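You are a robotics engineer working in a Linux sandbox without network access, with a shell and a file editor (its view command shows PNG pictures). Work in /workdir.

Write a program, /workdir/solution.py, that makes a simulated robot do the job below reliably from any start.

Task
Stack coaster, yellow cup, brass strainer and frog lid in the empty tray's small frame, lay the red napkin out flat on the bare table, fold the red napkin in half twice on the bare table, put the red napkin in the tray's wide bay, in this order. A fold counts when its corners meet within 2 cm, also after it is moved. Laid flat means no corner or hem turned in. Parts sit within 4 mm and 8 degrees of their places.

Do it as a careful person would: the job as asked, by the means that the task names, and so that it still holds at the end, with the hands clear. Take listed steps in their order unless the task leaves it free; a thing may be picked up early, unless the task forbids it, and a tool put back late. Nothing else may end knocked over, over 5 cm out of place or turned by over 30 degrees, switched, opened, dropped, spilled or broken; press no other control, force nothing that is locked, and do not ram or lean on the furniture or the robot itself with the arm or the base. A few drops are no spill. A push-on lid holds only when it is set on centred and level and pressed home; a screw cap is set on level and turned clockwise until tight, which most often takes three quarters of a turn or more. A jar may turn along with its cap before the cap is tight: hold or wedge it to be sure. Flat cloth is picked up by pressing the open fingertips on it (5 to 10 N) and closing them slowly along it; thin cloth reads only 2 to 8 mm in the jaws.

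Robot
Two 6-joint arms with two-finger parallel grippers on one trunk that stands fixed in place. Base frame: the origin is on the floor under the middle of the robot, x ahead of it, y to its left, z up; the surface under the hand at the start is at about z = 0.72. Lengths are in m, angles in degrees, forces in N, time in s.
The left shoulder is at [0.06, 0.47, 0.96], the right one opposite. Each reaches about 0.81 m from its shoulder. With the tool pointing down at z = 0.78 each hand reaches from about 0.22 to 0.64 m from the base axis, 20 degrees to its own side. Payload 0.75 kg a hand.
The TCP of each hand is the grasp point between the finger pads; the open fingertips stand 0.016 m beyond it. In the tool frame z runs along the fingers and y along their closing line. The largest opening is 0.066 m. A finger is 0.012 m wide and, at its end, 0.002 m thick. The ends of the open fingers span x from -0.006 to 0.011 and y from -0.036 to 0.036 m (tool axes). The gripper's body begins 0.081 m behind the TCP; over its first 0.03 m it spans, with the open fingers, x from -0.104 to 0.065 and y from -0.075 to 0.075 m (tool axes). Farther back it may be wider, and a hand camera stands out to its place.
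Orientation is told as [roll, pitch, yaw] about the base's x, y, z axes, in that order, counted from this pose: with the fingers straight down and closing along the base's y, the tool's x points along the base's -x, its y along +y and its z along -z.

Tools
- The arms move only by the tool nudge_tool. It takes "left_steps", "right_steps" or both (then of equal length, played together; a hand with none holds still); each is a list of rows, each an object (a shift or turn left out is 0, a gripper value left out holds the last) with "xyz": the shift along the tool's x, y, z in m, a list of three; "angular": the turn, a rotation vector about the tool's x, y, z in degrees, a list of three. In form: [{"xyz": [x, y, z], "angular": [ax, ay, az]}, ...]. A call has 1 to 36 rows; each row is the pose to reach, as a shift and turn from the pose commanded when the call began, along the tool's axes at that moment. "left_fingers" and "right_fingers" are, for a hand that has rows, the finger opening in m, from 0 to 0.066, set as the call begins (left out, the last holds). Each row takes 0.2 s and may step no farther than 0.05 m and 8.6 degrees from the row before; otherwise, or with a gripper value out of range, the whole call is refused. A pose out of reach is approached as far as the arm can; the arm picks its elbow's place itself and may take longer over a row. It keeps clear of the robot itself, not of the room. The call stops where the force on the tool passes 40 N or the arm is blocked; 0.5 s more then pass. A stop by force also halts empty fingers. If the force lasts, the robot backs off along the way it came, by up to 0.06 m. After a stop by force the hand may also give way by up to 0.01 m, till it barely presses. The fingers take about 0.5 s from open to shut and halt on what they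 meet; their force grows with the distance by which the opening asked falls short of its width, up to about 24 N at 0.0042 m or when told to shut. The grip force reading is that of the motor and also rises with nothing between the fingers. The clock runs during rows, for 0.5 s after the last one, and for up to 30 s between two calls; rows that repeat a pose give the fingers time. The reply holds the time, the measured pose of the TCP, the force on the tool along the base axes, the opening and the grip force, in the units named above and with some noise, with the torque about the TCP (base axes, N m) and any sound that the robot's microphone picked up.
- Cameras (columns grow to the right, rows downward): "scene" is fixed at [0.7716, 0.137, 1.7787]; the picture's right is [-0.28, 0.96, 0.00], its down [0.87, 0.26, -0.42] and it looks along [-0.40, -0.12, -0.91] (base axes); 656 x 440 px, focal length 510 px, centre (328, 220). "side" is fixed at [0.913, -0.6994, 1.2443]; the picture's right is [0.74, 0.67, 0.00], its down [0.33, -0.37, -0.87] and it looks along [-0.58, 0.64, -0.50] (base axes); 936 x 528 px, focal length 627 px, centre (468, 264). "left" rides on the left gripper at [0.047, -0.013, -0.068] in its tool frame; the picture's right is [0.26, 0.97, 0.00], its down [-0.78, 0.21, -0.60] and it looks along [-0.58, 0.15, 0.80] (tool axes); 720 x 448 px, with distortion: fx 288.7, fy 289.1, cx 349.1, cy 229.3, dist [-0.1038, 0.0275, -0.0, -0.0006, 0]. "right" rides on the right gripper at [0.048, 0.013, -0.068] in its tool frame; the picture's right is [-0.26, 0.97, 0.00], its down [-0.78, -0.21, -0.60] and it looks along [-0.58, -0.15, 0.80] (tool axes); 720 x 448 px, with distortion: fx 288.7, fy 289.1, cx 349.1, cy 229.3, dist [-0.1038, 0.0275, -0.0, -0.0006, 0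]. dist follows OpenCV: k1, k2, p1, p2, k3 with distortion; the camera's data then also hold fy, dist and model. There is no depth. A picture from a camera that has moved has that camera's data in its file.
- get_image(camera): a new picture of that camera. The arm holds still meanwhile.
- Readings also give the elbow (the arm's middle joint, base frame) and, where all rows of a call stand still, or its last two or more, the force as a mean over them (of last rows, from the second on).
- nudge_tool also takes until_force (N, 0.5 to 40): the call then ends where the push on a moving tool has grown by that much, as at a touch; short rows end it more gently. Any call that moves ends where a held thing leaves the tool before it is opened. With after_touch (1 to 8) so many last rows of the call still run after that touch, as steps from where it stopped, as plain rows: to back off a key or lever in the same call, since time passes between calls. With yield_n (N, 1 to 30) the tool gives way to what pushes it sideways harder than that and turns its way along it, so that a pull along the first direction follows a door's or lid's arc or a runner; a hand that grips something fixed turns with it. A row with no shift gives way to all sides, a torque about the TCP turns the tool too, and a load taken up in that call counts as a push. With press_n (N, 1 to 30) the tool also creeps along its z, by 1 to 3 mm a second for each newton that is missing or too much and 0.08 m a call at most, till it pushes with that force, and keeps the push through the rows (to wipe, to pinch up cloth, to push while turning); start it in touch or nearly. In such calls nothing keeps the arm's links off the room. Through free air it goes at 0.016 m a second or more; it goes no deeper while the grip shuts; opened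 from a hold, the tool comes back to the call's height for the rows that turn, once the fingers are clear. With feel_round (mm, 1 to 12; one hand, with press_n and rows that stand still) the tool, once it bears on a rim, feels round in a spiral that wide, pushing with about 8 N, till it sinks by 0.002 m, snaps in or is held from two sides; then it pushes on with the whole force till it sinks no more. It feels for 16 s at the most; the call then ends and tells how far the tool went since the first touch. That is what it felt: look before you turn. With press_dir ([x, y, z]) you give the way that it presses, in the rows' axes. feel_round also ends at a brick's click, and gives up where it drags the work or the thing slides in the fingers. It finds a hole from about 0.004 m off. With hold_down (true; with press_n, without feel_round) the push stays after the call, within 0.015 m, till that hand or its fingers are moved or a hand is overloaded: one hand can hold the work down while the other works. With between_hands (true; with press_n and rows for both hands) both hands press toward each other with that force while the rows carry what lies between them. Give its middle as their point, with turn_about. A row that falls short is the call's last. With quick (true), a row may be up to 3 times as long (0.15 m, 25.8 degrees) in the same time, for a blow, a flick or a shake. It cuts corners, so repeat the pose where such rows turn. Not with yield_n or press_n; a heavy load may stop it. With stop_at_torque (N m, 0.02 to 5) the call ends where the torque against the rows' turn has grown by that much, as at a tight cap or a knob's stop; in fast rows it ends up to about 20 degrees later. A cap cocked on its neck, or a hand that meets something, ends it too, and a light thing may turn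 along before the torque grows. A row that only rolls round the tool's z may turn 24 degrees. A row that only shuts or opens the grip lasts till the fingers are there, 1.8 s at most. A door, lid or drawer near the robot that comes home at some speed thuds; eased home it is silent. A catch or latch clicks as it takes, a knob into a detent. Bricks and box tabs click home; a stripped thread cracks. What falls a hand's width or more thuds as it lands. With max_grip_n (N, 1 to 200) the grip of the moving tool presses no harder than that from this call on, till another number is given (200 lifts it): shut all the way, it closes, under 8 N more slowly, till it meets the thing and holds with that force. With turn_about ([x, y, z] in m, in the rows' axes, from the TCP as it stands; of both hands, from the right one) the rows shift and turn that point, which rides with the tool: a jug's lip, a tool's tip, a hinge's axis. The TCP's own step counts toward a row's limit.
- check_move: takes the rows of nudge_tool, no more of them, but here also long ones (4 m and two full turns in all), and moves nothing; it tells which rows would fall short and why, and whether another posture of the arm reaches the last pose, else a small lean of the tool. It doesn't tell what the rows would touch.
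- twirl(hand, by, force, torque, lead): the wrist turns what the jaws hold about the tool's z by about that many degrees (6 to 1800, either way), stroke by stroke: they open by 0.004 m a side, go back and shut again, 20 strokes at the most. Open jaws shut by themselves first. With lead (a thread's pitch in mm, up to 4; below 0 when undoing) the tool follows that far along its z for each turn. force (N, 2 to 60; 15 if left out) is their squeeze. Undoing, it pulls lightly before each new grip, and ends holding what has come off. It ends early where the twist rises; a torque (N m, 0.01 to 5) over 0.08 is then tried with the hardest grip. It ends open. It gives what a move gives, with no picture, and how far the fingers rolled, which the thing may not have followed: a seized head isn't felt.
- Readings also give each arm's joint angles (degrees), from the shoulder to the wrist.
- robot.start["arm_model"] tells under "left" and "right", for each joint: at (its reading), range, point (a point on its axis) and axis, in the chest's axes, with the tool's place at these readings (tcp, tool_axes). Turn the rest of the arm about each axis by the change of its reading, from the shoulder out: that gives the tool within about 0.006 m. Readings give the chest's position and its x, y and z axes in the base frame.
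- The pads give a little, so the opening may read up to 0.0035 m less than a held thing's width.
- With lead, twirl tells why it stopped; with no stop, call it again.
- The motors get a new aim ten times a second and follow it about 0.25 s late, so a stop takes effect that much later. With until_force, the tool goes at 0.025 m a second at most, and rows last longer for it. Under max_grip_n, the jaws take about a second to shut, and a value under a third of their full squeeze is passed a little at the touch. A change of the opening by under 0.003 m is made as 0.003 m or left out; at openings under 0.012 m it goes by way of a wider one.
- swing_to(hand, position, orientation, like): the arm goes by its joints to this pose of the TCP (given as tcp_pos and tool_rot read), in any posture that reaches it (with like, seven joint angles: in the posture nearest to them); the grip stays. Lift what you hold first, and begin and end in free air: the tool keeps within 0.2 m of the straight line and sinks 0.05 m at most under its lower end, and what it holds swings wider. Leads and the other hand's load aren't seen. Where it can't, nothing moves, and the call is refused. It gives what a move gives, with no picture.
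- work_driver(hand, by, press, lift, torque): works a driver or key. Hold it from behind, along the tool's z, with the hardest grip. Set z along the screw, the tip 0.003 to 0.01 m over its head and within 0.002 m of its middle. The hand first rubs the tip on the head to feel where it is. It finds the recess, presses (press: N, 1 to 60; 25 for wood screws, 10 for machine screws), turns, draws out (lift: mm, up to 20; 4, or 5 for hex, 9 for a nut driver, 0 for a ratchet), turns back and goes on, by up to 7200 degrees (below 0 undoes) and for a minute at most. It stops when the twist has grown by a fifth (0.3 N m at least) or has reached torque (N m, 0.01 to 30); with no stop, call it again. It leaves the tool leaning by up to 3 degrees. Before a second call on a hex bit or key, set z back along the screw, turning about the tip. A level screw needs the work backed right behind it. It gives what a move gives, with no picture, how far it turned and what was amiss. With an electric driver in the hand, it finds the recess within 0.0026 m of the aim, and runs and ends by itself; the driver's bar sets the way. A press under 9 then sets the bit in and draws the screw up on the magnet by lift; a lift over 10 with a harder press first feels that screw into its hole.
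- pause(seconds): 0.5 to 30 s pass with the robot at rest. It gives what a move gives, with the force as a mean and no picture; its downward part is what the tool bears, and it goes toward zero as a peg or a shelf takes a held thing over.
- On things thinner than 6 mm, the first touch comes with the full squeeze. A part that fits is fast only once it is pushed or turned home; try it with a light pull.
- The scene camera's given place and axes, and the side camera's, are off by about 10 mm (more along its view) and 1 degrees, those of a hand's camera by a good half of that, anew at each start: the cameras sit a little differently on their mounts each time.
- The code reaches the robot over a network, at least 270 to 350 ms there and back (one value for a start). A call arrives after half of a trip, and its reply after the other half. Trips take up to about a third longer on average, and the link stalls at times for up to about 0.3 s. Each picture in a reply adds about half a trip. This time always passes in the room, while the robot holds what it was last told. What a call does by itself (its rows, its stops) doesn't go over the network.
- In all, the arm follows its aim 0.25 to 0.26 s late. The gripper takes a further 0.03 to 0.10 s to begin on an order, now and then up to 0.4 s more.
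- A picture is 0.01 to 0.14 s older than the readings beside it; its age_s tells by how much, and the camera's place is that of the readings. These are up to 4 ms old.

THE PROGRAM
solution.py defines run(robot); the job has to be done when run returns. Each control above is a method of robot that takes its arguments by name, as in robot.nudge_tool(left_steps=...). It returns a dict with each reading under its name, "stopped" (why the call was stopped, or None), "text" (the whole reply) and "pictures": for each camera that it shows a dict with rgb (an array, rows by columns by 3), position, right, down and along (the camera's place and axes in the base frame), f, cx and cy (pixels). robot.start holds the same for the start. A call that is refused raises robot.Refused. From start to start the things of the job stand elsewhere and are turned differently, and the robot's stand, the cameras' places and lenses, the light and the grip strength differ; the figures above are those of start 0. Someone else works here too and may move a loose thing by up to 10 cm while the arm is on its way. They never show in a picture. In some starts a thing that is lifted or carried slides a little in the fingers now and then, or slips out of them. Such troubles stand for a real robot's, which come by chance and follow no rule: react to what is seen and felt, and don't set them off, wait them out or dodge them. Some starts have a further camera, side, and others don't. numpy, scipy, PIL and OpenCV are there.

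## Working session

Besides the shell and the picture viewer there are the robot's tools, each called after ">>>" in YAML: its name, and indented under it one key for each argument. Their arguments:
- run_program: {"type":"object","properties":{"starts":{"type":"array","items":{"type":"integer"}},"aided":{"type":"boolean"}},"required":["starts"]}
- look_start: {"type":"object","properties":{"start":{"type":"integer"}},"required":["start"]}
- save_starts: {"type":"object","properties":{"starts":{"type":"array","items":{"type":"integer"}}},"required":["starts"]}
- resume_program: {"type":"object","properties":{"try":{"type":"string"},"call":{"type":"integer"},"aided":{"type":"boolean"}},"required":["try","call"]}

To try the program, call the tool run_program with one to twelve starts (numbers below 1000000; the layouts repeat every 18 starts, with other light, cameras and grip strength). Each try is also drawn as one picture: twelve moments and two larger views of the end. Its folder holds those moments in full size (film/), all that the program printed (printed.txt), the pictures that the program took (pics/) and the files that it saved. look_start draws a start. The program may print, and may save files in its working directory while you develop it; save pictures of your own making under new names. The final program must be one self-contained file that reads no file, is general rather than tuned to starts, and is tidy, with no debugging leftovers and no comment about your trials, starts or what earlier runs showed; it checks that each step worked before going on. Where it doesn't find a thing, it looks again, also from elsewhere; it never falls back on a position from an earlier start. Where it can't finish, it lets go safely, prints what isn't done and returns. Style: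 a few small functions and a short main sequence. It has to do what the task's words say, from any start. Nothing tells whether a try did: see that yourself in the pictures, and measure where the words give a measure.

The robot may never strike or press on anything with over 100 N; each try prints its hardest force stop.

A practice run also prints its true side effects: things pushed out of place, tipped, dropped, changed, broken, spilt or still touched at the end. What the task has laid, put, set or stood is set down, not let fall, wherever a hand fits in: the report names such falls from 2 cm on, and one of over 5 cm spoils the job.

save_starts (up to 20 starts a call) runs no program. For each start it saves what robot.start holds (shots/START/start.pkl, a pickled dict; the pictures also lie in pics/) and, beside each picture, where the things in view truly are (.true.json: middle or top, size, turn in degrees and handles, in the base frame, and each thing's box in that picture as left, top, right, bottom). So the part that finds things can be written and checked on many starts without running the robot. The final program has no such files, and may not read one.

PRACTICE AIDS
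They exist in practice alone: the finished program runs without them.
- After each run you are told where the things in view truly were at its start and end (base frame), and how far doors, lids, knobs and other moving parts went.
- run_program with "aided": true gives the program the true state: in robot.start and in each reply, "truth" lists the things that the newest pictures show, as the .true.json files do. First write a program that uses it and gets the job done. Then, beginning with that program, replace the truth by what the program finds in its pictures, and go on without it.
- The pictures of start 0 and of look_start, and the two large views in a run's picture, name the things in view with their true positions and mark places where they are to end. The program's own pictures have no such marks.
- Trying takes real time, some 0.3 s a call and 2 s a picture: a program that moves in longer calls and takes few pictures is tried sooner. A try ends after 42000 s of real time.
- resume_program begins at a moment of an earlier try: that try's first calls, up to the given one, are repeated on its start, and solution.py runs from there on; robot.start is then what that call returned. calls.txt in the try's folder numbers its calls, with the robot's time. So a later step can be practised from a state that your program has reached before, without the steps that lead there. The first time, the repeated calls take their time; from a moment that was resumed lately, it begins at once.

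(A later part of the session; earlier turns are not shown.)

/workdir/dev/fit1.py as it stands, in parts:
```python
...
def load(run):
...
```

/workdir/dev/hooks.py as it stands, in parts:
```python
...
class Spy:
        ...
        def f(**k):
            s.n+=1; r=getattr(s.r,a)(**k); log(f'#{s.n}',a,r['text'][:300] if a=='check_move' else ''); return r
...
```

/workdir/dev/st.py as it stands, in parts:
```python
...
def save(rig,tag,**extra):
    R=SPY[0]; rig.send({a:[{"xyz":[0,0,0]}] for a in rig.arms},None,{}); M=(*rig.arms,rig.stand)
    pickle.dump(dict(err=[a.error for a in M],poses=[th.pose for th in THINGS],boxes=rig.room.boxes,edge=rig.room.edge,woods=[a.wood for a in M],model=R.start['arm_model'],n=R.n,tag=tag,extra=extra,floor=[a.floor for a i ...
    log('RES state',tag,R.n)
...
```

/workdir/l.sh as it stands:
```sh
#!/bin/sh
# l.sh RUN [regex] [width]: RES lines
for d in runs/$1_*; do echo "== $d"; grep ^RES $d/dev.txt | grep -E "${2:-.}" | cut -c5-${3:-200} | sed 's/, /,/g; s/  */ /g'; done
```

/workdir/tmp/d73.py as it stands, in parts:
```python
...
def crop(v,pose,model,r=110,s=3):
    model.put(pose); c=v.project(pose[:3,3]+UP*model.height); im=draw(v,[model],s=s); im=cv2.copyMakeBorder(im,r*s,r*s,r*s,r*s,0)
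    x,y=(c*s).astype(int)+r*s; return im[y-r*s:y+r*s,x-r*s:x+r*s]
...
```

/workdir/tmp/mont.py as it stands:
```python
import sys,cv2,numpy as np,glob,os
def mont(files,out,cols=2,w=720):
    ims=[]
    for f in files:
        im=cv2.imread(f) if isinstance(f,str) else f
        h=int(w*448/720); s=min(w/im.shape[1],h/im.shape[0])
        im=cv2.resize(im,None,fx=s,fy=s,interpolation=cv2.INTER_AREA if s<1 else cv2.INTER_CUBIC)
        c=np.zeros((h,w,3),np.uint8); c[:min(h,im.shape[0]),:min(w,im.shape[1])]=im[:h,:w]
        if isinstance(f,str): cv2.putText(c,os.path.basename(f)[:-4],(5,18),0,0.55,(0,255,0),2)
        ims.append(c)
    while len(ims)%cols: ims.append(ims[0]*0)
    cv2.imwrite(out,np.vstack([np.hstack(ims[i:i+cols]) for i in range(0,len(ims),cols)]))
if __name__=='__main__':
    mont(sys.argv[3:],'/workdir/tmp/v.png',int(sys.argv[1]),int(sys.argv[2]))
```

```bash
cd /workdir; cat tmp/ev.py; ./l.sh 204 'heap|laid|tug|hem' 150 | head -150
```

```text
import sys,glob,re
from PIL import Image,ImageDraw
import numpy as np
# ev.py RUN 'starts' 'event' 'which occurrences' camera offset cols box gamma: the picture of a camera next to log events
run,starts,ev,which,cam=sys.argv[1:6]; off=int(sys.argv[6]); cols=int(sys.argv[7]); box=eval(sys.argv[8]) if len(sys.argv)>8 else None; g=float(sys.argv[9]) if len(sys.argv)>9 else .75
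ims=[]
for s in starts.split():
    d=f'runs/{run}_start{s}'; L=open(d+'/dev.txt').read().split('\n'); F=sorted([f for f in glob.glob(d+'/pics/*.png') if '/000_' not in f],key=lambda f:int(f.split('/')[-1].split('_')[0]))
    pl=[i for i,l in enumerate(L) if re.match(r'#\d+ pic',l)]; F=F[-len(pl):]; C=[(i,f) for i,f in zip(pl,F) if re.search(cam,f.split('/')[-1])]
    E=[i for i,l in enumerate(L) if re.match(r'RES +'+ev,l)]
    for w in map(int,which.split()):
        if w>=len(E) or -w>len(E): ims.append(None); continue
        k=sum(i<E[w] for i,_ in C)-1+off; ims.append((s,C[k][1]) if 0<=k<len(C) else None)
f0=[x for x in ims if x][0][1]; b=box or (0,0,*Image.open(f0).size); w=1500//cols; h=w*(b[3]-b[1])//(b[2]-b[0]); W=Image.new('RGB',(w*cols,h*((len(ims)+cols-1)//cols)))
for i,x in enumerate(ims):
    if not x: continue
    m=Image.fromarray(((np.asarray(Image.open(x[1]).convert('RGB').crop(box).resize((w,h),Image.LANCZOS))/255.)**g*255).astype('uint8')); ImageDraw.Draw(m).text((3,3),x[0]+':'+x[1].split('/')[-1][:-4],fill=(0,255,0)); W.paste(m,(i%cols*w,i//cols*h))
W.save('tmp/v.png')
== runs/204_start101
 hem None [[140,-181],[89,-309],[233,-373],[281,-230]]
heap [[161,81,15],[47,-6,1],[168,-94,1],[227,78,4]] (0.39,0.772)
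 hem None [[161,80],[47,-7],[168,-95],[227,77]]
 tug -65
 hem None [[152,10],[101,-160],[200,-244],[288,-5]]
 tug 130
 hem None [[143,191],[55,45],[141,-70],[244,128]]
 tug 50
 hem [(1,51),(2,6)] [[143,208],[101,48],[231,-58],[381,171]]
 hem False [[195,140],[31,-23],[-34,-134],[226,-112]]
 tug 50
 hem None [[243,187],[48,16],[6,-103],[265,-69]]
 tug -130
 hem None [[181,131],[11,-55],[-23,-183],[221,-125]]
 tug 50
 hem None [[217,179],[38,1],[7,-127],[259,-64]]
 tug -130
 hem None [[152,130],[12,-79],[-6,-211],[233,-115]]
 tug 50
 hem None [[170,192],[33,-19],[29,-146],[266,-33]]
 tug -130
 hem None [[141,112],[-11,-93],[-30,-228],[210,-142]]
 tug -65
 hem [(1,60),(2,7)] [[295,39],[69,-102],[84,-253],[301,-220]]
 hem [(1,65),(2,4)] [[275,45],[77,-110],[60,-244],[300,-217]]
== runs/204_start102
 hem None [[128,-248],[176,-378],[326,-329],[266,-191]]
heap [[81,79,3],[-3,-33,1],[205,-90,1],[196,94,3]] (0.5,0.759)
 hem None [[81,79],[-3,-33],[205,-90],[196,94]]
 hem None [[81,79],[-3,-33],[205,-90],[196,94]]
 hem None [[81,79],[-3,-33],[205,-90],[196,94]]
 hem None [[81,79],[-3,-33],[205,-90],[196,94]]
 hem None [[81,79],[-3,-33],[205,-90],[196,94]]
 hem None [[81,79],[-3,-33],[205,-90],[196,94]]
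 hem None [[81,79],[-3,-33],[205,-90],[196,94]]
 tug 130
 hem None [[81,79],[-3,-33],[205,-90],[196,94]]
 hem None [[81,79],[-3,-33],[205,-90],[196,94]]
 hem None [[81,79],[-3,-33],[205,-90],[196,94]]
 hem None [[81,79],[-3,-33],[205,-90],[196,94]]
 hem None [[81,79],[-3,-33],[205,-90],[196,94]]
 hem None [[81,79],[-3,-33],[205,-90],[196,94]]
== runs/204_start103
 hem None [[127,-205],[129,-343],[287,-347],[276,-197]]
heap [[114,94,2],[16,20,1],[197,-79,1],[235,102,4]] (0.4,0.766)
 hem None [[114,92],[16,18],[197,-81],[235,100]]
 tug -65
 hem None [[136,1],[32,-86],[266,-215],[259,14]]
 tug 50
 hem None [[190,84],[115,-15],[374,-108],[367,112]]
 tug -130
 hem None [[77,42],[-16,-41],[226,-164],[310,96]]
 tug -65
 hem [(0,3),(1,2)] [[127,71],[35,-185],[273,-275],[355,-37]]
laid [0,1,2,3] [264,263,272,273] [385,372] [15,2,2,1] (0.93,0.735)
state laid 262
== runs/204_start105
 hem None [[87,-190],[61,-326],[216,-361],[235,-212]]
heap [[107,133,3],[19,14,1],[170,-94,1],[221,104,13]] (0.4,0.772)
 hem None [[107,134],[19,15],[170,-93],[221,105]]
 tug -65
 hem [(0,5),(1,4)] [[163,110],[7,-69],[211,-234],[252,-28]]
laid [0,1,2,3] [268,265,266,275] [391,368] [11,1,5,5] (0.94,0.733)
state laid 205
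== runs/204_start106
 hem None [[86,-206],[81,-344],[239,-355],[235,-204]]
heap [[76,121,3],[6,-2,1],[180,-76,1],[138,137,0]] (0.38,0.764)
 hem None [[76,119],[6,-4],[180,-78],[138,135]]
 tug -65
 hem [(0,3),(1,3)] [[112,68],[15,-71],[248,-204],[168,51]]
laid [0,1,2,3] [268,269,275,275] [387,382] [9,4,4,3] (0.96,0.735)
state laid 200
== runs/204_start107
 hem None [[-18,-226],[-51,-360],[101,-403],[128,-255]]
heap [[103,156,3],[2,-13,2],[144,-120,1],[181,66,1]] (0.45,0.751)
 hem None [[103,156],[2,-13],[144,-120],[181,66]]
 tug -65
 hem [(1,2),(2,9)] [[152,90],[-24,-71],[184,-251],[200,-47]]
 hem False [[252,145],[-22,131],[-15,-137],[233,-111]]
 tug 130
 hem None [[190,206],[-77,189],[-81,-71],[172,-50]]
 tug 50
 hem None [[239,222],[-21,226],[-42,-30],[208,-11]]
 tug -130
 hem None [[181,199],[-83,162],[-56,-103],[187,-45]]
 tug -65
 hem [(1,6),(2,2)] [[294,118],[22,116],[27,-159],[272,-107]]
 hem False [[266,134],[-3,133],[-15,-131],[234,-111]]
 tug 130
 hem None [[200,197],[-65,210],[-101,-39],[153,-44]]
 tug 50
 hem None [[251,226],[0,226],[-45,-4],[204,2]]
 tug -130
 hem None [[202,184],[-64,184],[-85,-62],[159,-45]]
 tug 50
 hem None [[265,242],[18,226],[-24,-16],[220,7]]
 tug -130
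 hem [(1,4),(2,28)] [[215,179],[-47,184],[-77,-71],[165,-51]]
== runs/204_start111
 hem None [[48,-205],[60,-342],[219,-333],[195,-184]]
heap [[74,118,6],[15,-12,1],[145,-104,1],[208,69,4]] (0.42,0.757)
 hem None [[74,119],[15,-11],[145,-103],[208,70]]
 tug -65
 hem [(0,4),(1,5)] [[125,117],[8,-130],[160,-242],[248,-77]]
laid [0,1,2,3] [262,262,269,271] [383,369] [16,3,7,3] (0.92,0.736)
state laid 211
== runs/204_start90
 hem None [[25,-215],[30,-352],[188,-352],[173,-202]]
heap [[94,165,3],[6,12,1],[153,-95,1],[222,86,10]] (0.44,0.754)
 hem None [[94,164],[6,11],[153,-96],[222,85]]
 tug -65
 hem [(0,6),(1,6)] [[176,126],[-21,-52],[174,-218],[247,-17]]
laid [0,1,2,3] [265,264,275,274] [384,378] [16,6,5,6] (0.96,0.736)
state laid 223
== runs/204_start91
 hem None [[31,-219],[57,-355],[213,-331],[176,-185]]
heap [[71,119,3],[-4,-16,1],[159,-108,1],[238,88,6]] (0.49,0.753)
 hem None [[71,123],[-4,-12],[159,-104],[238,92]]
 tug -65
 hem [(0,5),(1,7)] [[138,124],[-26,-83],[179,-233],[307,-14]]
laid [0,1,2,3] [265,267,276,276] [388,378] [15,5,3,3] (0.96,0.735)
state laid 299
== runs/204_start92
 hem None [[60,-223],[72,-360],[230,-352],[208,-203]]
heap [[81,151,4],[2,26,1],[166,-97,1],[215,109,3]] (0.46,0.763)
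 hem None [[81,154],[2,29],[166,-94],[215,112]]
 tug -65
 hem [(0,6),(1,6)] [[160,136],[-6,-67],[198,-217],[249,-6]]
laid [0,1,2,3] [259,255,275,273] [378,371] [23,2,8,3] (0.92,0.743)
state laid 230
== runs/204_start97
 hem None [[196,-175],[110,-282],[230,-386],[317,-262]]
heap [[118,93,2],[114,-61,1],[169,-104,1],[225,48,3]] (0.35,0.76)
 hem None [[118,92],[114,-62],[169,-105],[225,47]]
 tug -65
 hem None [[173,94],[142,-128],[195,-248],[276,-107]]
 tug 130
 hem None [[158,182],[132,-54],[190,-179],[286,-30]]
 hem None [[158,182],[132,-54],[190,-179],[286,-30]]
 hem None [[158,182],[132,-54],[190,-179],[286,-30]]
 hem None [[158,182],[132,-54],[190,-179],[286,-30]]
 hem None [[158,182],[132,-54],[190,-179],[286,-30]]
 hem None [[158,182],[132,-54],[190,-179],[286,-30]]
 hem None [[158,182],[132,-54],[190,-179],[286,-30]]
 hem None [[158,182],[132,-54],[190,-179],[286,-30]]
 hem None [[158,182],[132,-54],[190,-179],[286,-30]]
 hem None [[158,182],[132,-54],[190,-179],[286,-30]]
 hem None [[158,182],[132,-54],[190,-179],[286,-30]]
== runs/204_start99
```

```bash
cd /workdir && python3 tmp/ev.py 204 '90 91 92 97 99 101 102 103 105 106 107 111' hem '1' scene 0 4 '(150,60,450,300)' .8
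```

```text
(no output)
```

View /workdir/tmp/v.png

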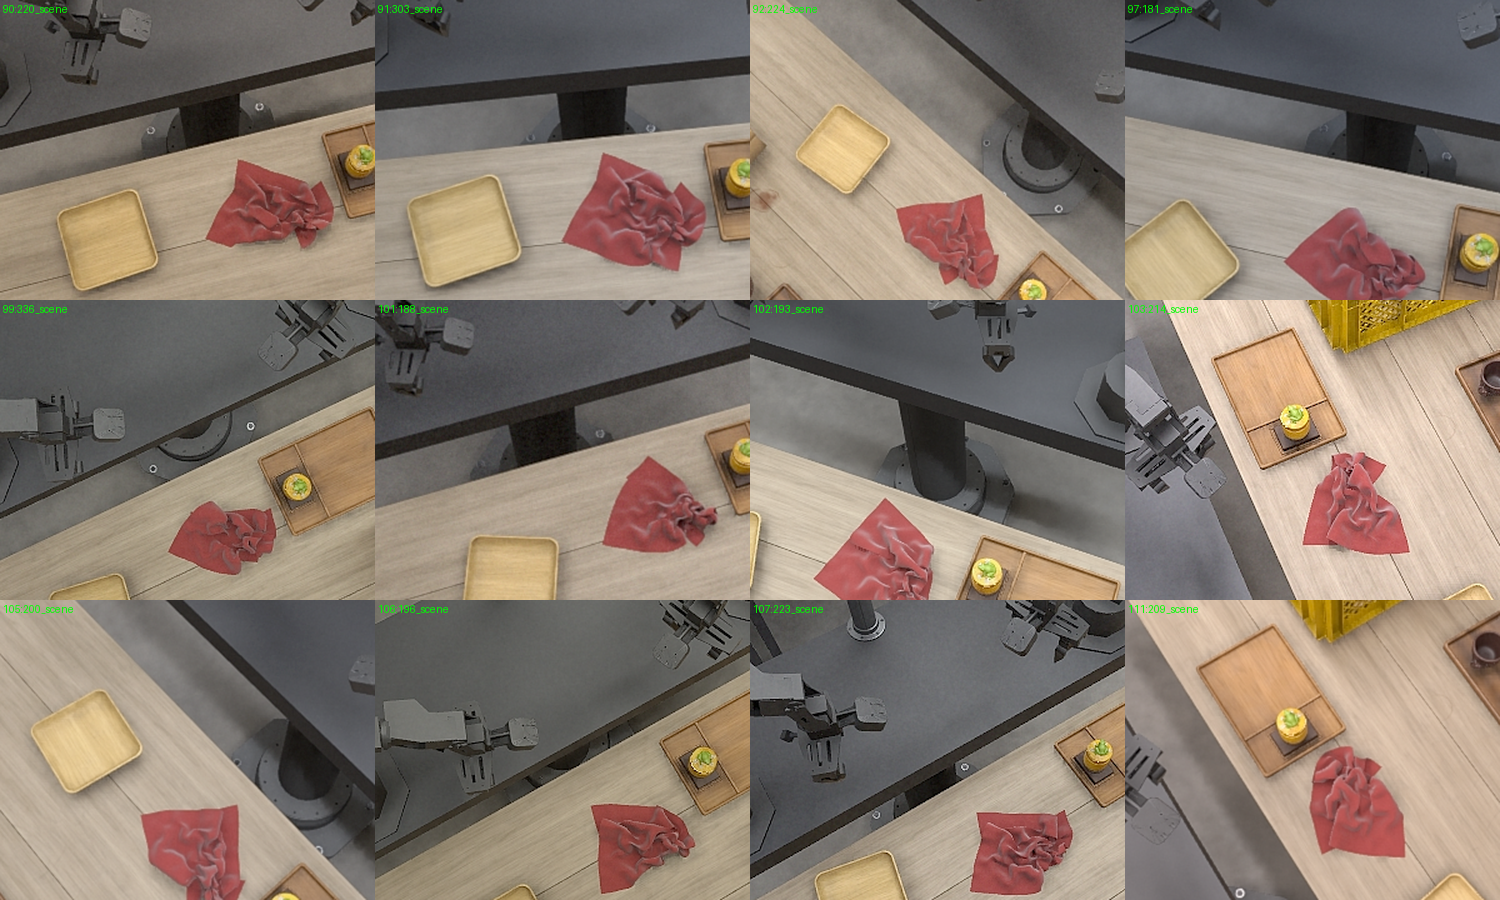

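```bash
cd /workdir && ./l.sh 203 'heap|laid|tug|hem|spread|trails' 130 | grep -v 'hem None' | head -90; python3 tmp/ev.py 204 '107' hem '1 2 3 7 8' side 0 3 '(300,130,640,370)' .8; cp tmp/v.png tmp/v1.png; python3 tmp/ev.py 204 '107' hem '1 2 3 7 8' scene 0 3 '(150,90,420,300)' .8
```

```text
== runs/203_start79
heap [[100,7,1],[33,-60,1],[160,-190,1],[225,-37,32]] (0.38,0.764)
 spread (array([261.,262.,256.,273.]),array([381.,364.])) (0.86,0.747)
 trails False
 spread (array([261.,263.,257.,276.]),array([381.,367.])) (0.86,0.747)
 trails False
 spread (array([262.,264.,257.,276.]),array([380.,368.])) (0.87,0.748)
 trails False
laid [1,2,3,0] [274,255,267,276] [372,386] [9,19,6,4] (0.92,0.74)
state laid 207
== runs/203_start80
heap [[90,44,2],[23,-124,1],[126,-214,1],[180,20,1]] (0.37,0.761)
 spread (array([264.,268.,277.,263.]),array([381.,378.])) (0.93,0.746)
 trails True
laid [0,1,2,3] [271,266,269,277] [389,376] [9,1,7,2] (0.94,0.732)
state laid 205
== runs/203_start81
heap [[94,156,4],[18,12,1],[167,-98,1],[160,114,1]] (0.4,0.757)
 spread (array([243.,247.,272.,224.]),array([364.,333.])) (0.85,0.752)
 trails False
 spread (array([243.,246.,278.,247.]),array([366.,350.])) (0.87,0.751)
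 trails True
== runs/203_start82
heap [[85,125,1],[16,-11,1],[167,-112,1],[220,32,3]] (0.43,0.753)
 spread (array([251.,260.,268.,270.]),array([382.,359.])) (0.89,0.743)
 trails False
 spread (array([252.,262.,268.,272.]),array([385.,360.])) (0.9,0.743)
 trails False
 spread (array([251.,261.,268.,273.]),array([384.,360.])) (0.89,0.743)
 trails False
laid [1,2,3,0] [264,265,273,273] [371,389] [3,8,4,5] (0.93,0.737)
state laid 222
== runs/203_start83
heap [[91,-14,8],[89,-155,1],[196,-198,1],[235,7,10]] (0.39,0.755)
== runs/203_start84
heap [[55,-95,4],[49,-244,1],[227,-192,1],[141,-34,1]] (0.41,0.764)
== runs/203_start85
== runs/203_start86
heap [[102,94,3],[-24,0,1],[157,-188,1],[187,-20,3]] (0.51,0.752)
 spread (array([271.,267.,263.,275.]),array([388.,373.])) (0.89,0.739)
 trails True
laid [1,2,3,0] [274,264,269,275] [378,388] [3,2,2,4] (0.95,0.732)
state laid 176
== runs/203_start87
== runs/203_start88
heap [[91,92,4],[22,-75,1],[184,-154,1],[204,-6,4]] (0.43,0.755)
 spread (array([255.,262.,273.,251.]),array([368.,368.])) (0.89,0.753)
 trails True
laid [0,1,2,3] [265,256,266,272] [378,369] [19,1,7,3] (0.93,0.739)
state laid 279
== runs/203_start89
heap [[99,65,2],[23,-25,1],[128,-183,1],[160,21,0]] (0.38,0.763)
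 spread (array([268.,258.,221.,238.]),array([367.,326.])) (0.79,0.754)
 trails False
 spread (array([269.,257.,244.,273.]),array([371.,366.])) (0.85,0.753)
 trails False
 spread (array([269.,259.,245.,273.]),array([372.,368.])) (0.85,0.752)
 trails False
laid [1,2,3,0] [274,276,259,266] [371,388] [3,1,27,5] (0.94,0.751)
state laid 220
== runs/203_start93
```

View /workdir/tmp/v.png

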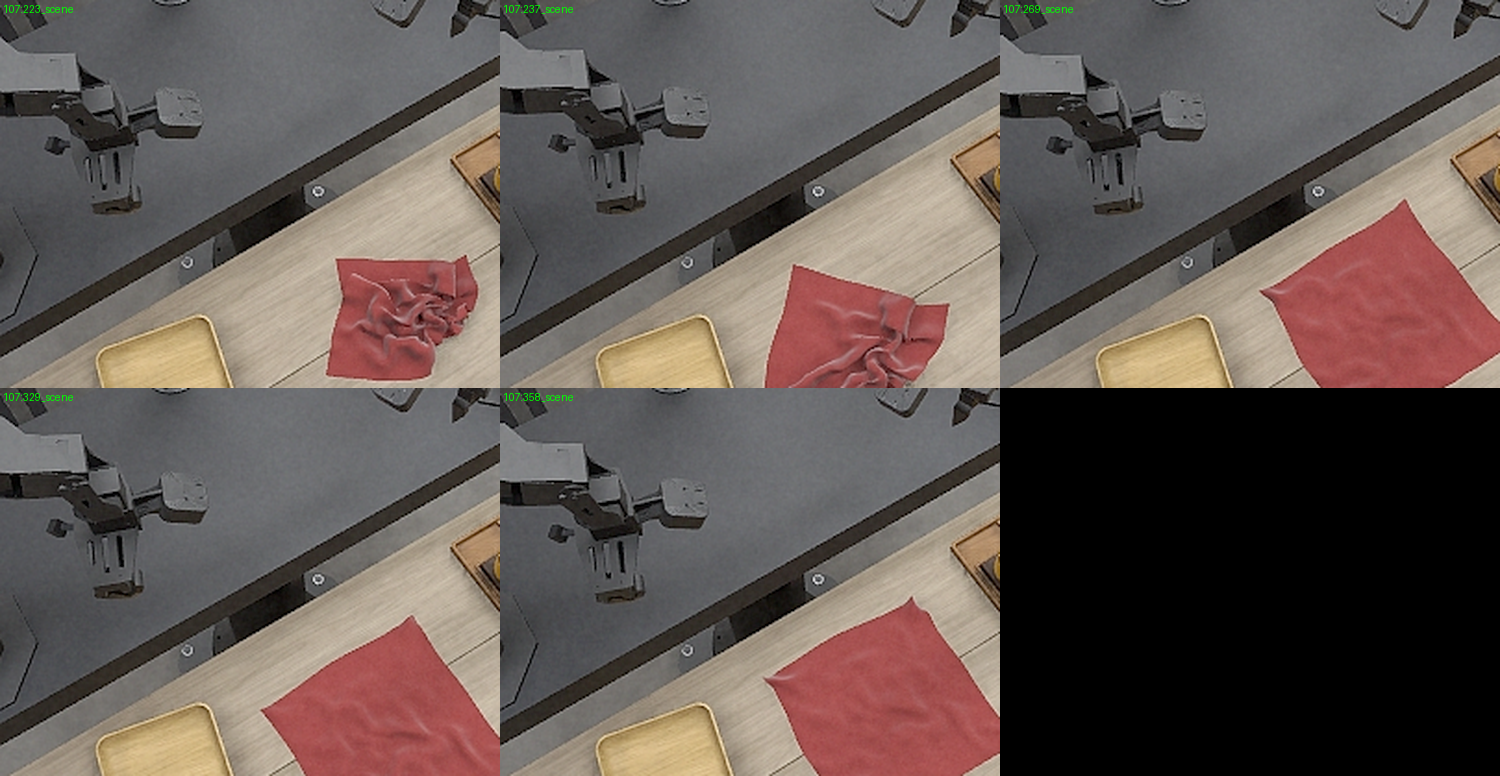

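```bash
cd /workdir && python3 - <<'E'
from PIL import Image
import glob,numpy as np
W=Image.new('RGB',(1500,1000))
for i,n in enumerate((223,237,269,329,358)):
    m=Image.open(f'runs/204_start107/pics/{n}_scene.png').convert('RGB').crop((270,190,430,350)).resize((375,375),Image.LANCZOS); W.paste(m,(i%4*375,i//4*375))
k=5
for s in (79,82,86):
    m=Image.open(f'runs/203_start{s}/top01.png').convert('RGB').resize((375,375)); W.paste(m,(k%4*375,k//4*375)); k+=1
for j,s in enumerate(('203_start89','204_start90','204_start91','204_start92','204_start103','204_start105')):
    m=Image.open(f'runs/{s}/top01.png').convert('RGB').resize((250,250)); W.paste(m,(j*250,750))
W.save('tmp/v.png')
E
ls runs/204_start107/pics | sed -n 230,275p | tr '\n' ' '
```

```text
(no output)
```

View /workdir/tmp/v.png

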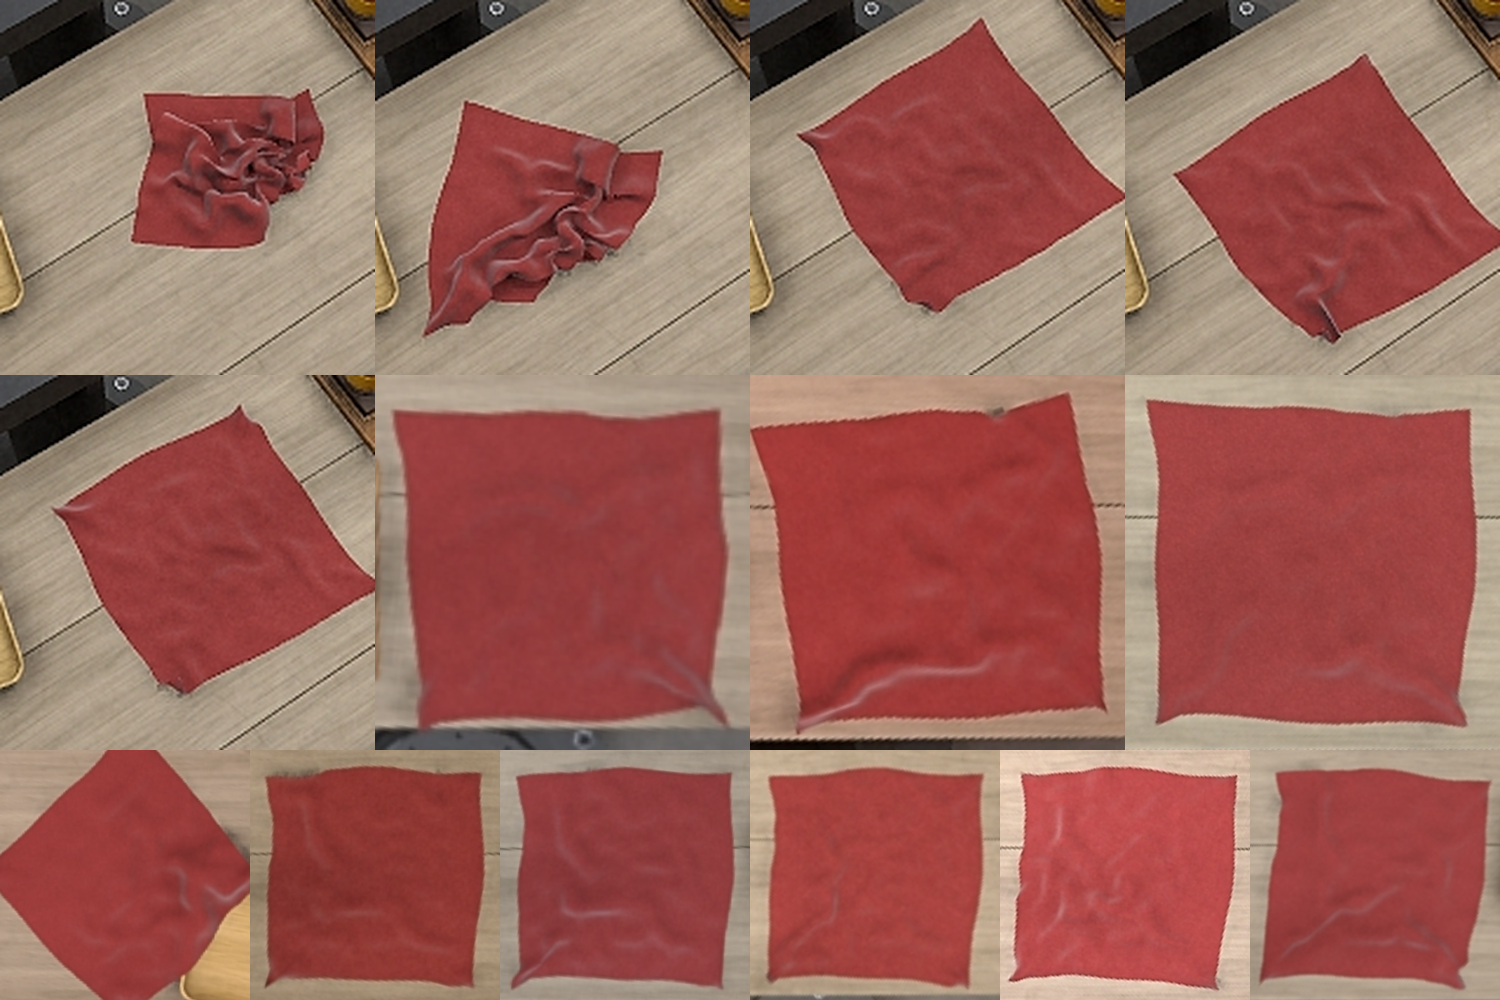

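```bash
cd /workdir && python3 tmp/ev.py 204 '90 97' hem '0' right 1 2 '(120,0,600,400)' .8; cp tmp/v.png tmp/v1.png; cat tmp/lib.py | head -40; python3 - <<'E'
from PIL import Image
a=Image.open('/workdir/tmp/v1.png'); b=Image.open('/workdir/start0/pics/000_side.png'); import glob
c=Image.open('/workdir/shots/0/pics/'+[f.split('/')[-1] for f in glob.glob('/workdir/shots/0/pics/*side.png')][0]); import json
t=json.load(open(glob.glob('/workdir/shots/0/pics/*side.true.json')[0])); print(str(t)[:100])
for x in (t if isinstance(t,list) else t.get('things',t)):
    if 'napkin' in str(x): print(x if isinstance(x,dict) else t[x])
E
```

```text
import sys; sys.path.insert(0,"/workdir/tmp")
import pickle,sys,json,glob,time
for f in sorted(glob.glob('/workdir/src/*.py')): exec(compile(open(f).read(),f,'exec'))
np.set_printoptions(precision=3,suppress=True,linewidth=200)
def truth(n):
    T={}
    for f in glob.glob(f'/workdir/shots/{n}/pics/*.true.json'):
        for t in json.load(open(f))['things']: T[t['name']]=t
    if 'guest tray' not in T: b=T["tray's wide bay"]['top']; T['guest tray']=dict(centre=[b[0],b[1]-.044,.728],yaw=-90.,foot_top_z=[.72,.736])
    return T
def startof(n): return pickle.load(open(f'/workdir/shots/{n}/start.pkl','rb'))
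def furnish_true(room,T):
    t=np.array(T['guest tray']['centre']); d=T['bamboo dish']
    room.put('tray',t,[.095,.14,.008]); room.put('stack',[t[0],t[1]-.0915,.775],[.026,.026,.055])
    room.put('dish',d['centre'],[.086,.086,.011],d['yaw']); room.put('crate',[t[0]+.115+.2,t[1]+.04+.2,.875],[.2,.2,.155])
NAMES={'guest tray':TRAY,'bamboo dish':DISH,'wooden coaster':COASTER,'yellow guest cup':CUP,'brass strainer':STRAINER,'frog lid':LID}
def tpose(t):
    return level([*t['centre'][:2],t['foot_top_z'][0] if 'foot_top_z' in t else TABLE],t['yaw']+90)
def draw(view,things,im=None,s=1):
    im=cv2.resize(view.rgb[...,::-1].copy(),None,fx=s,fy=s,interpolation=cv2.INTER_CUBIC) if im is None else im
    for th in things:
        p=view.project(apply(th.pose,th.hull))
        if np.abs(p).max()<3000: cv2.polylines(im,[cv2.convexHull(((p+.5)*s*16-8).astype(np.int32))],True,(0,255,0),1,cv2.LINE_AA,4)
    return im
from mont import mont
from PIL import Image
class Fake:
    def __init__(s,start): s.start=start
def loadrun(run):
    start,P=pickle.load(open(run+'/log.pkl','rb')); rig=Rig(Fake(start)); V=[]; T={t['name']:t for t in start.get('truth',[])}
    F=sorted([f for f in glob.glob(run+'/pics/*.png') if '/000_' not in f],key=lambda f:int(f.split('/')[-1].split('_')[0]))[-len(P):]
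    for (n,cam,last,pic,tr),f in zip(P,F):
        for a in rig.arms: a.note(last)
        T.update({t['name']:t for t in tr or []})
        m=rig.stand if cam=='scene' else getattr(rig,cam,None)
        if m is None: continue
        v=View({**pic,'rgb':np.array(Image.open(f).convert('RGB'))},m,[a for a in rig.arms if a is not m]); v.n=n; v.f=f; v.T=dict(T); V.append(v)
    return rig,V,T
def loadcal(run,state):
    """views with the calibration of a saved state; each view keeps both hands' poses"""
{'time_s': 0.0, 'things': [{'name': 'wooden coaster', 'centre': [0.597, 0.286, 0.728], 'size': [0.05
{'name': 'red napkin', 'centre': [0.399, -0.296, 0.738], 'corners': [[0.481, -0.365, 0.725], [0.466, -0.215, 0.73], [0.32, -0.225, 0.735], [0.323, -0.365, 0.748]], 'top_z': 0.766, 'own_corners': [[0.318, -0.228, 0.749], [0.323, -0.365, 0.748], [0.481, -0.365, 0.725], [0.466, -0.215, 0.73]], 'lies_open': 0.31, 'box': [299, 292, 454, 408]}
```

View /workdir/tmp/v1.png

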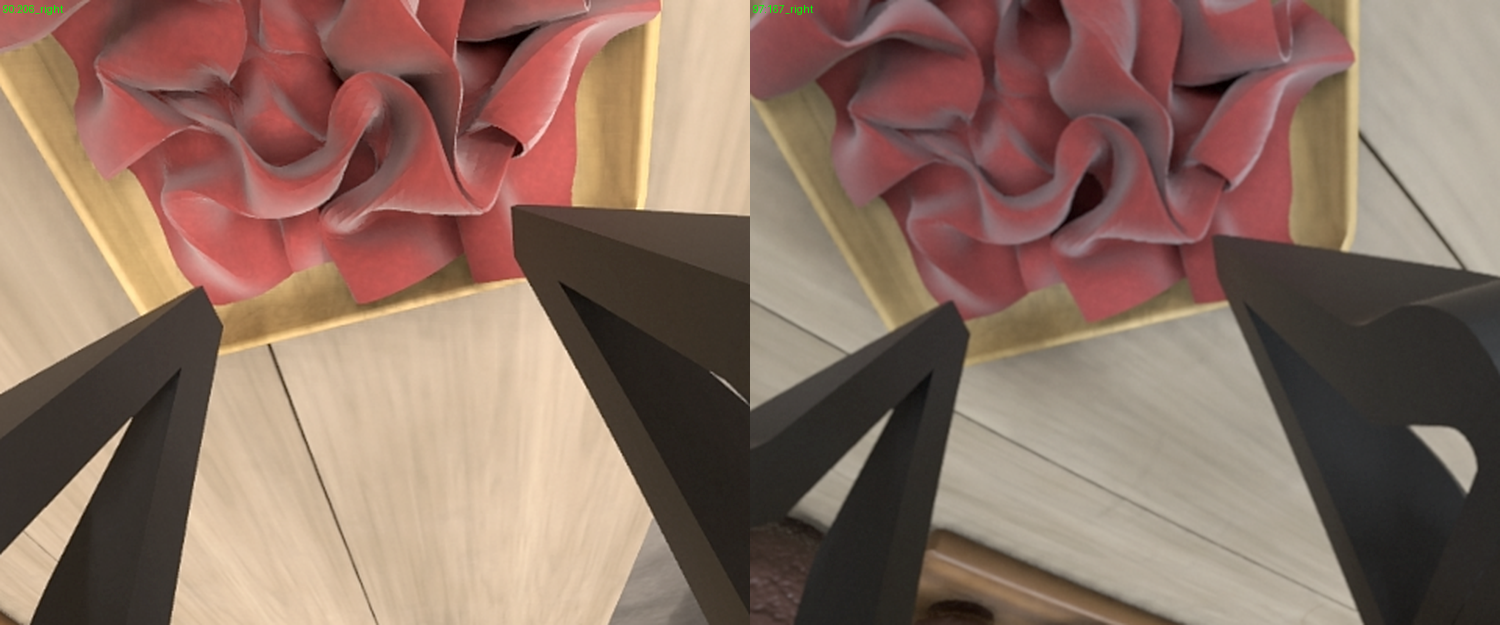

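```bash
cd /workdir && ./l.sh 204 'before|RES pinch |drawn|RES F1|grips' 130 | grep -v '^==.*\(101\|102\|107\|97\|99\)$'; ./l.sh 203 'before|RES pinch |drawn|RES F1' 130 | head -60
```

```text
== runs/204_start103
 grips [15 15] [0,243]
 before [-130,134,-135,136]
pinch [1.9,1.9] hand [0,2] moved [9,-13,19,-31] now [-121,121,-118,104]
 drawn l [9,15]
 drawn r [16]
F1 True T-B left [1,-23,5] right [-20,-20,-6]
== runs/204_start105
 grips [15 15] [0,247]
 before [-134,133,-133,132]
pinch [1.7,1.7] hand [2,0] moved [14,-14,9,-28] now [-123,117,-124,104]
 drawn l [17,16]
 drawn r [11,27]
 grips [15 15] [0,249]
 before [-130,130,-133,130]
pinch [2.0,1.7] hand [2,0] moved [30,-11,13,-27] now [-102,117,-120,103]
 drawn l [13]
 drawn r [13,26]
 grips [15 15] [0,250]
 before [-117,116,-131,129]
pinch [2.0,1.7] hand [0,0] moved [-3,-18,13,-25] now [-119,98,-119,104]
 drawn l [6,18]
 drawn r [11,25]
F1 False T-B left [219,-26,-3] right [259,-33,3]
== runs/204_start106
 grips [15 15] [0,251]
 before [-133,135,-133,142]
pinch [1.5,7.4] hand [1,1] moved [13,-16,15,-16] now [-121,118,-119,125]
 drawn l [10,18]
 drawn r [12,17]
F1 True T-B left [-2,-7,7] right [6,-1,1]
== runs/204_start111
 grips [10 15] [0,240]
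 before [-132,130,-139,129]
pinch [1.9,1.9] hand [1,1] moved [8,-15,14,-27] now [-125,114,-126,101]
 drawn l [7,16]
 drawn r [12]
F1 True T-B left [-1,-17,9] right [-10,-15,2]
== runs/204_start90
 grips [15 15] [0,252]
 before [-132,133,-138,137]
pinch [1.8,6.4] hand [0,1] moved [12,-17,16,-14] now [-120,116,-123,122]
 drawn l [16]
 drawn r [16]
F1 True T-B left [-6,-12,11] right [3,-1,5]
== runs/204_start91
 grips [ 5 15] [0,249]
 before [-133,132,-141,135]
pinch [7.9,4.1] hand [-1,0] moved [8,-15,17,-14] now [-124,118,-124,121]
 drawn l [15]
 drawn r [14]
F1 True T-B left [1,-9,4] right [6,-4,2]
== runs/204_start92
 grips [15 15] [0,245]
 before [-127,131,-140,134]
pinch [6.2,0.0] hand [2,1] moved [7,-14,-1,-14] now [-122,115,-142,119]
 drawn l [6,15]
 drawn r [-4,15]
 grips [15 15] [0,242]
 before [-128,132,-135,129]
pinch [2.0,1.8] hand [2,3] moved [10,-15,14,-6] now [-120,115,-124,120]
 drawn l [10,16]
 drawn r [10,8]
 grips [15 15] [0,242]
 before [-128,131,-134,127]
pinch [6.2,5.6] hand [1,1] moved [16,-16,14,-15] now [-113,115,-121,111]
 drawn l [16,16]
 drawn r [11,15]
F1 False T-B left [36,-31,2] right [-9,-31,3]
== runs/203_start79
 before [-137,136,-133,134]
pinch [6.6,2.0] hand [-1,1] moved [12,-15,16,-29] now [-124,122,-118,104]
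 drawn l [14]
 drawn r [1,29]
 before [-135,135,-126,129]
pinch [1.6,2.0] hand [0,1] moved [14,-25,23,-6] now [-121,111,-105,122]
 drawn l [22]
 drawn r [20,6]
 before [-127,125,-123,126]
pinch [8.6,8.6] hand [-1,2] moved [3,-15,2,-7] now [-123,111,-123,117]
 drawn l [16]
 drawn r [0,10]
 before [-131,132,-125,127]
pinch [9.0,6.6] hand [0,2] moved [7,-18,7,-8] now [-124,115,-120,117]
 drawn l [20]
 drawn r [5,9]
F1 True T-B left [-5,14,8] right [10,13,4]
== runs/203_start80
 before [-135,136,-137,131]
pinch [6.8,5.8] hand [-1,1] moved [17,-19,8,-13] now [-117,118,-130,117]
 drawn l [18]
 drawn r [9,13]
F1 True T-B left [-1,-7,5] right [3,-7,3]
== runs/203_start81
== runs/203_start82
 before [-132,131,-139,134]
pinch [1.7,1.7] hand [-3,0] moved [5,-14,15,-15] now [-124,120,-123,119]
 drawn l [10]
 drawn r [16]
F1 True T-B left [3,12,5] right [5,13,9]
== runs/203_start83
== runs/203_start84
== runs/203_start85
== runs/203_start86
 before [-137,136,-135,134]
pinch [8.0,5.7] hand [0,-1] moved [15,-15,12,-17] now [-122,122,-123,117]
 drawn l [14,14]
 drawn r [13,16]
F1 True T-B left [2,10,6] right [2,7,2]
== runs/203_start87
== runs/203_start88
 before [-131,133,-132,134]
pinch [2.2,1.8] hand [1,0] moved [10,-13,11,-28] now [-122,119,-121,106]
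 drawn l [9,16]
 drawn r [11,28]
 before [-129,132,-124,128]
pinch [7.5,2.0] hand [1,1] moved [13,-12,8,0] now [-118,119,-117,126]
 drawn l [12,14]
 drawn r [6,0]
 before [-133,134,-132,135]
pinch [2.0,2.0] hand [2,1] moved [12,-18,21,-26] now [-123,114,-112,107]
 drawn l [9,20]
 drawn r [20,26]
 before [-131,133,-122,124]
pinch [1.8,2.4] hand [2,1] moved [14,-14,13,-6] now [-119,117,-109,118]
 drawn l [13,16]
 drawn r [11,7]
F1 True T-B left [9,-11,9] right [0,-4,4]
== runs/203_start89
```

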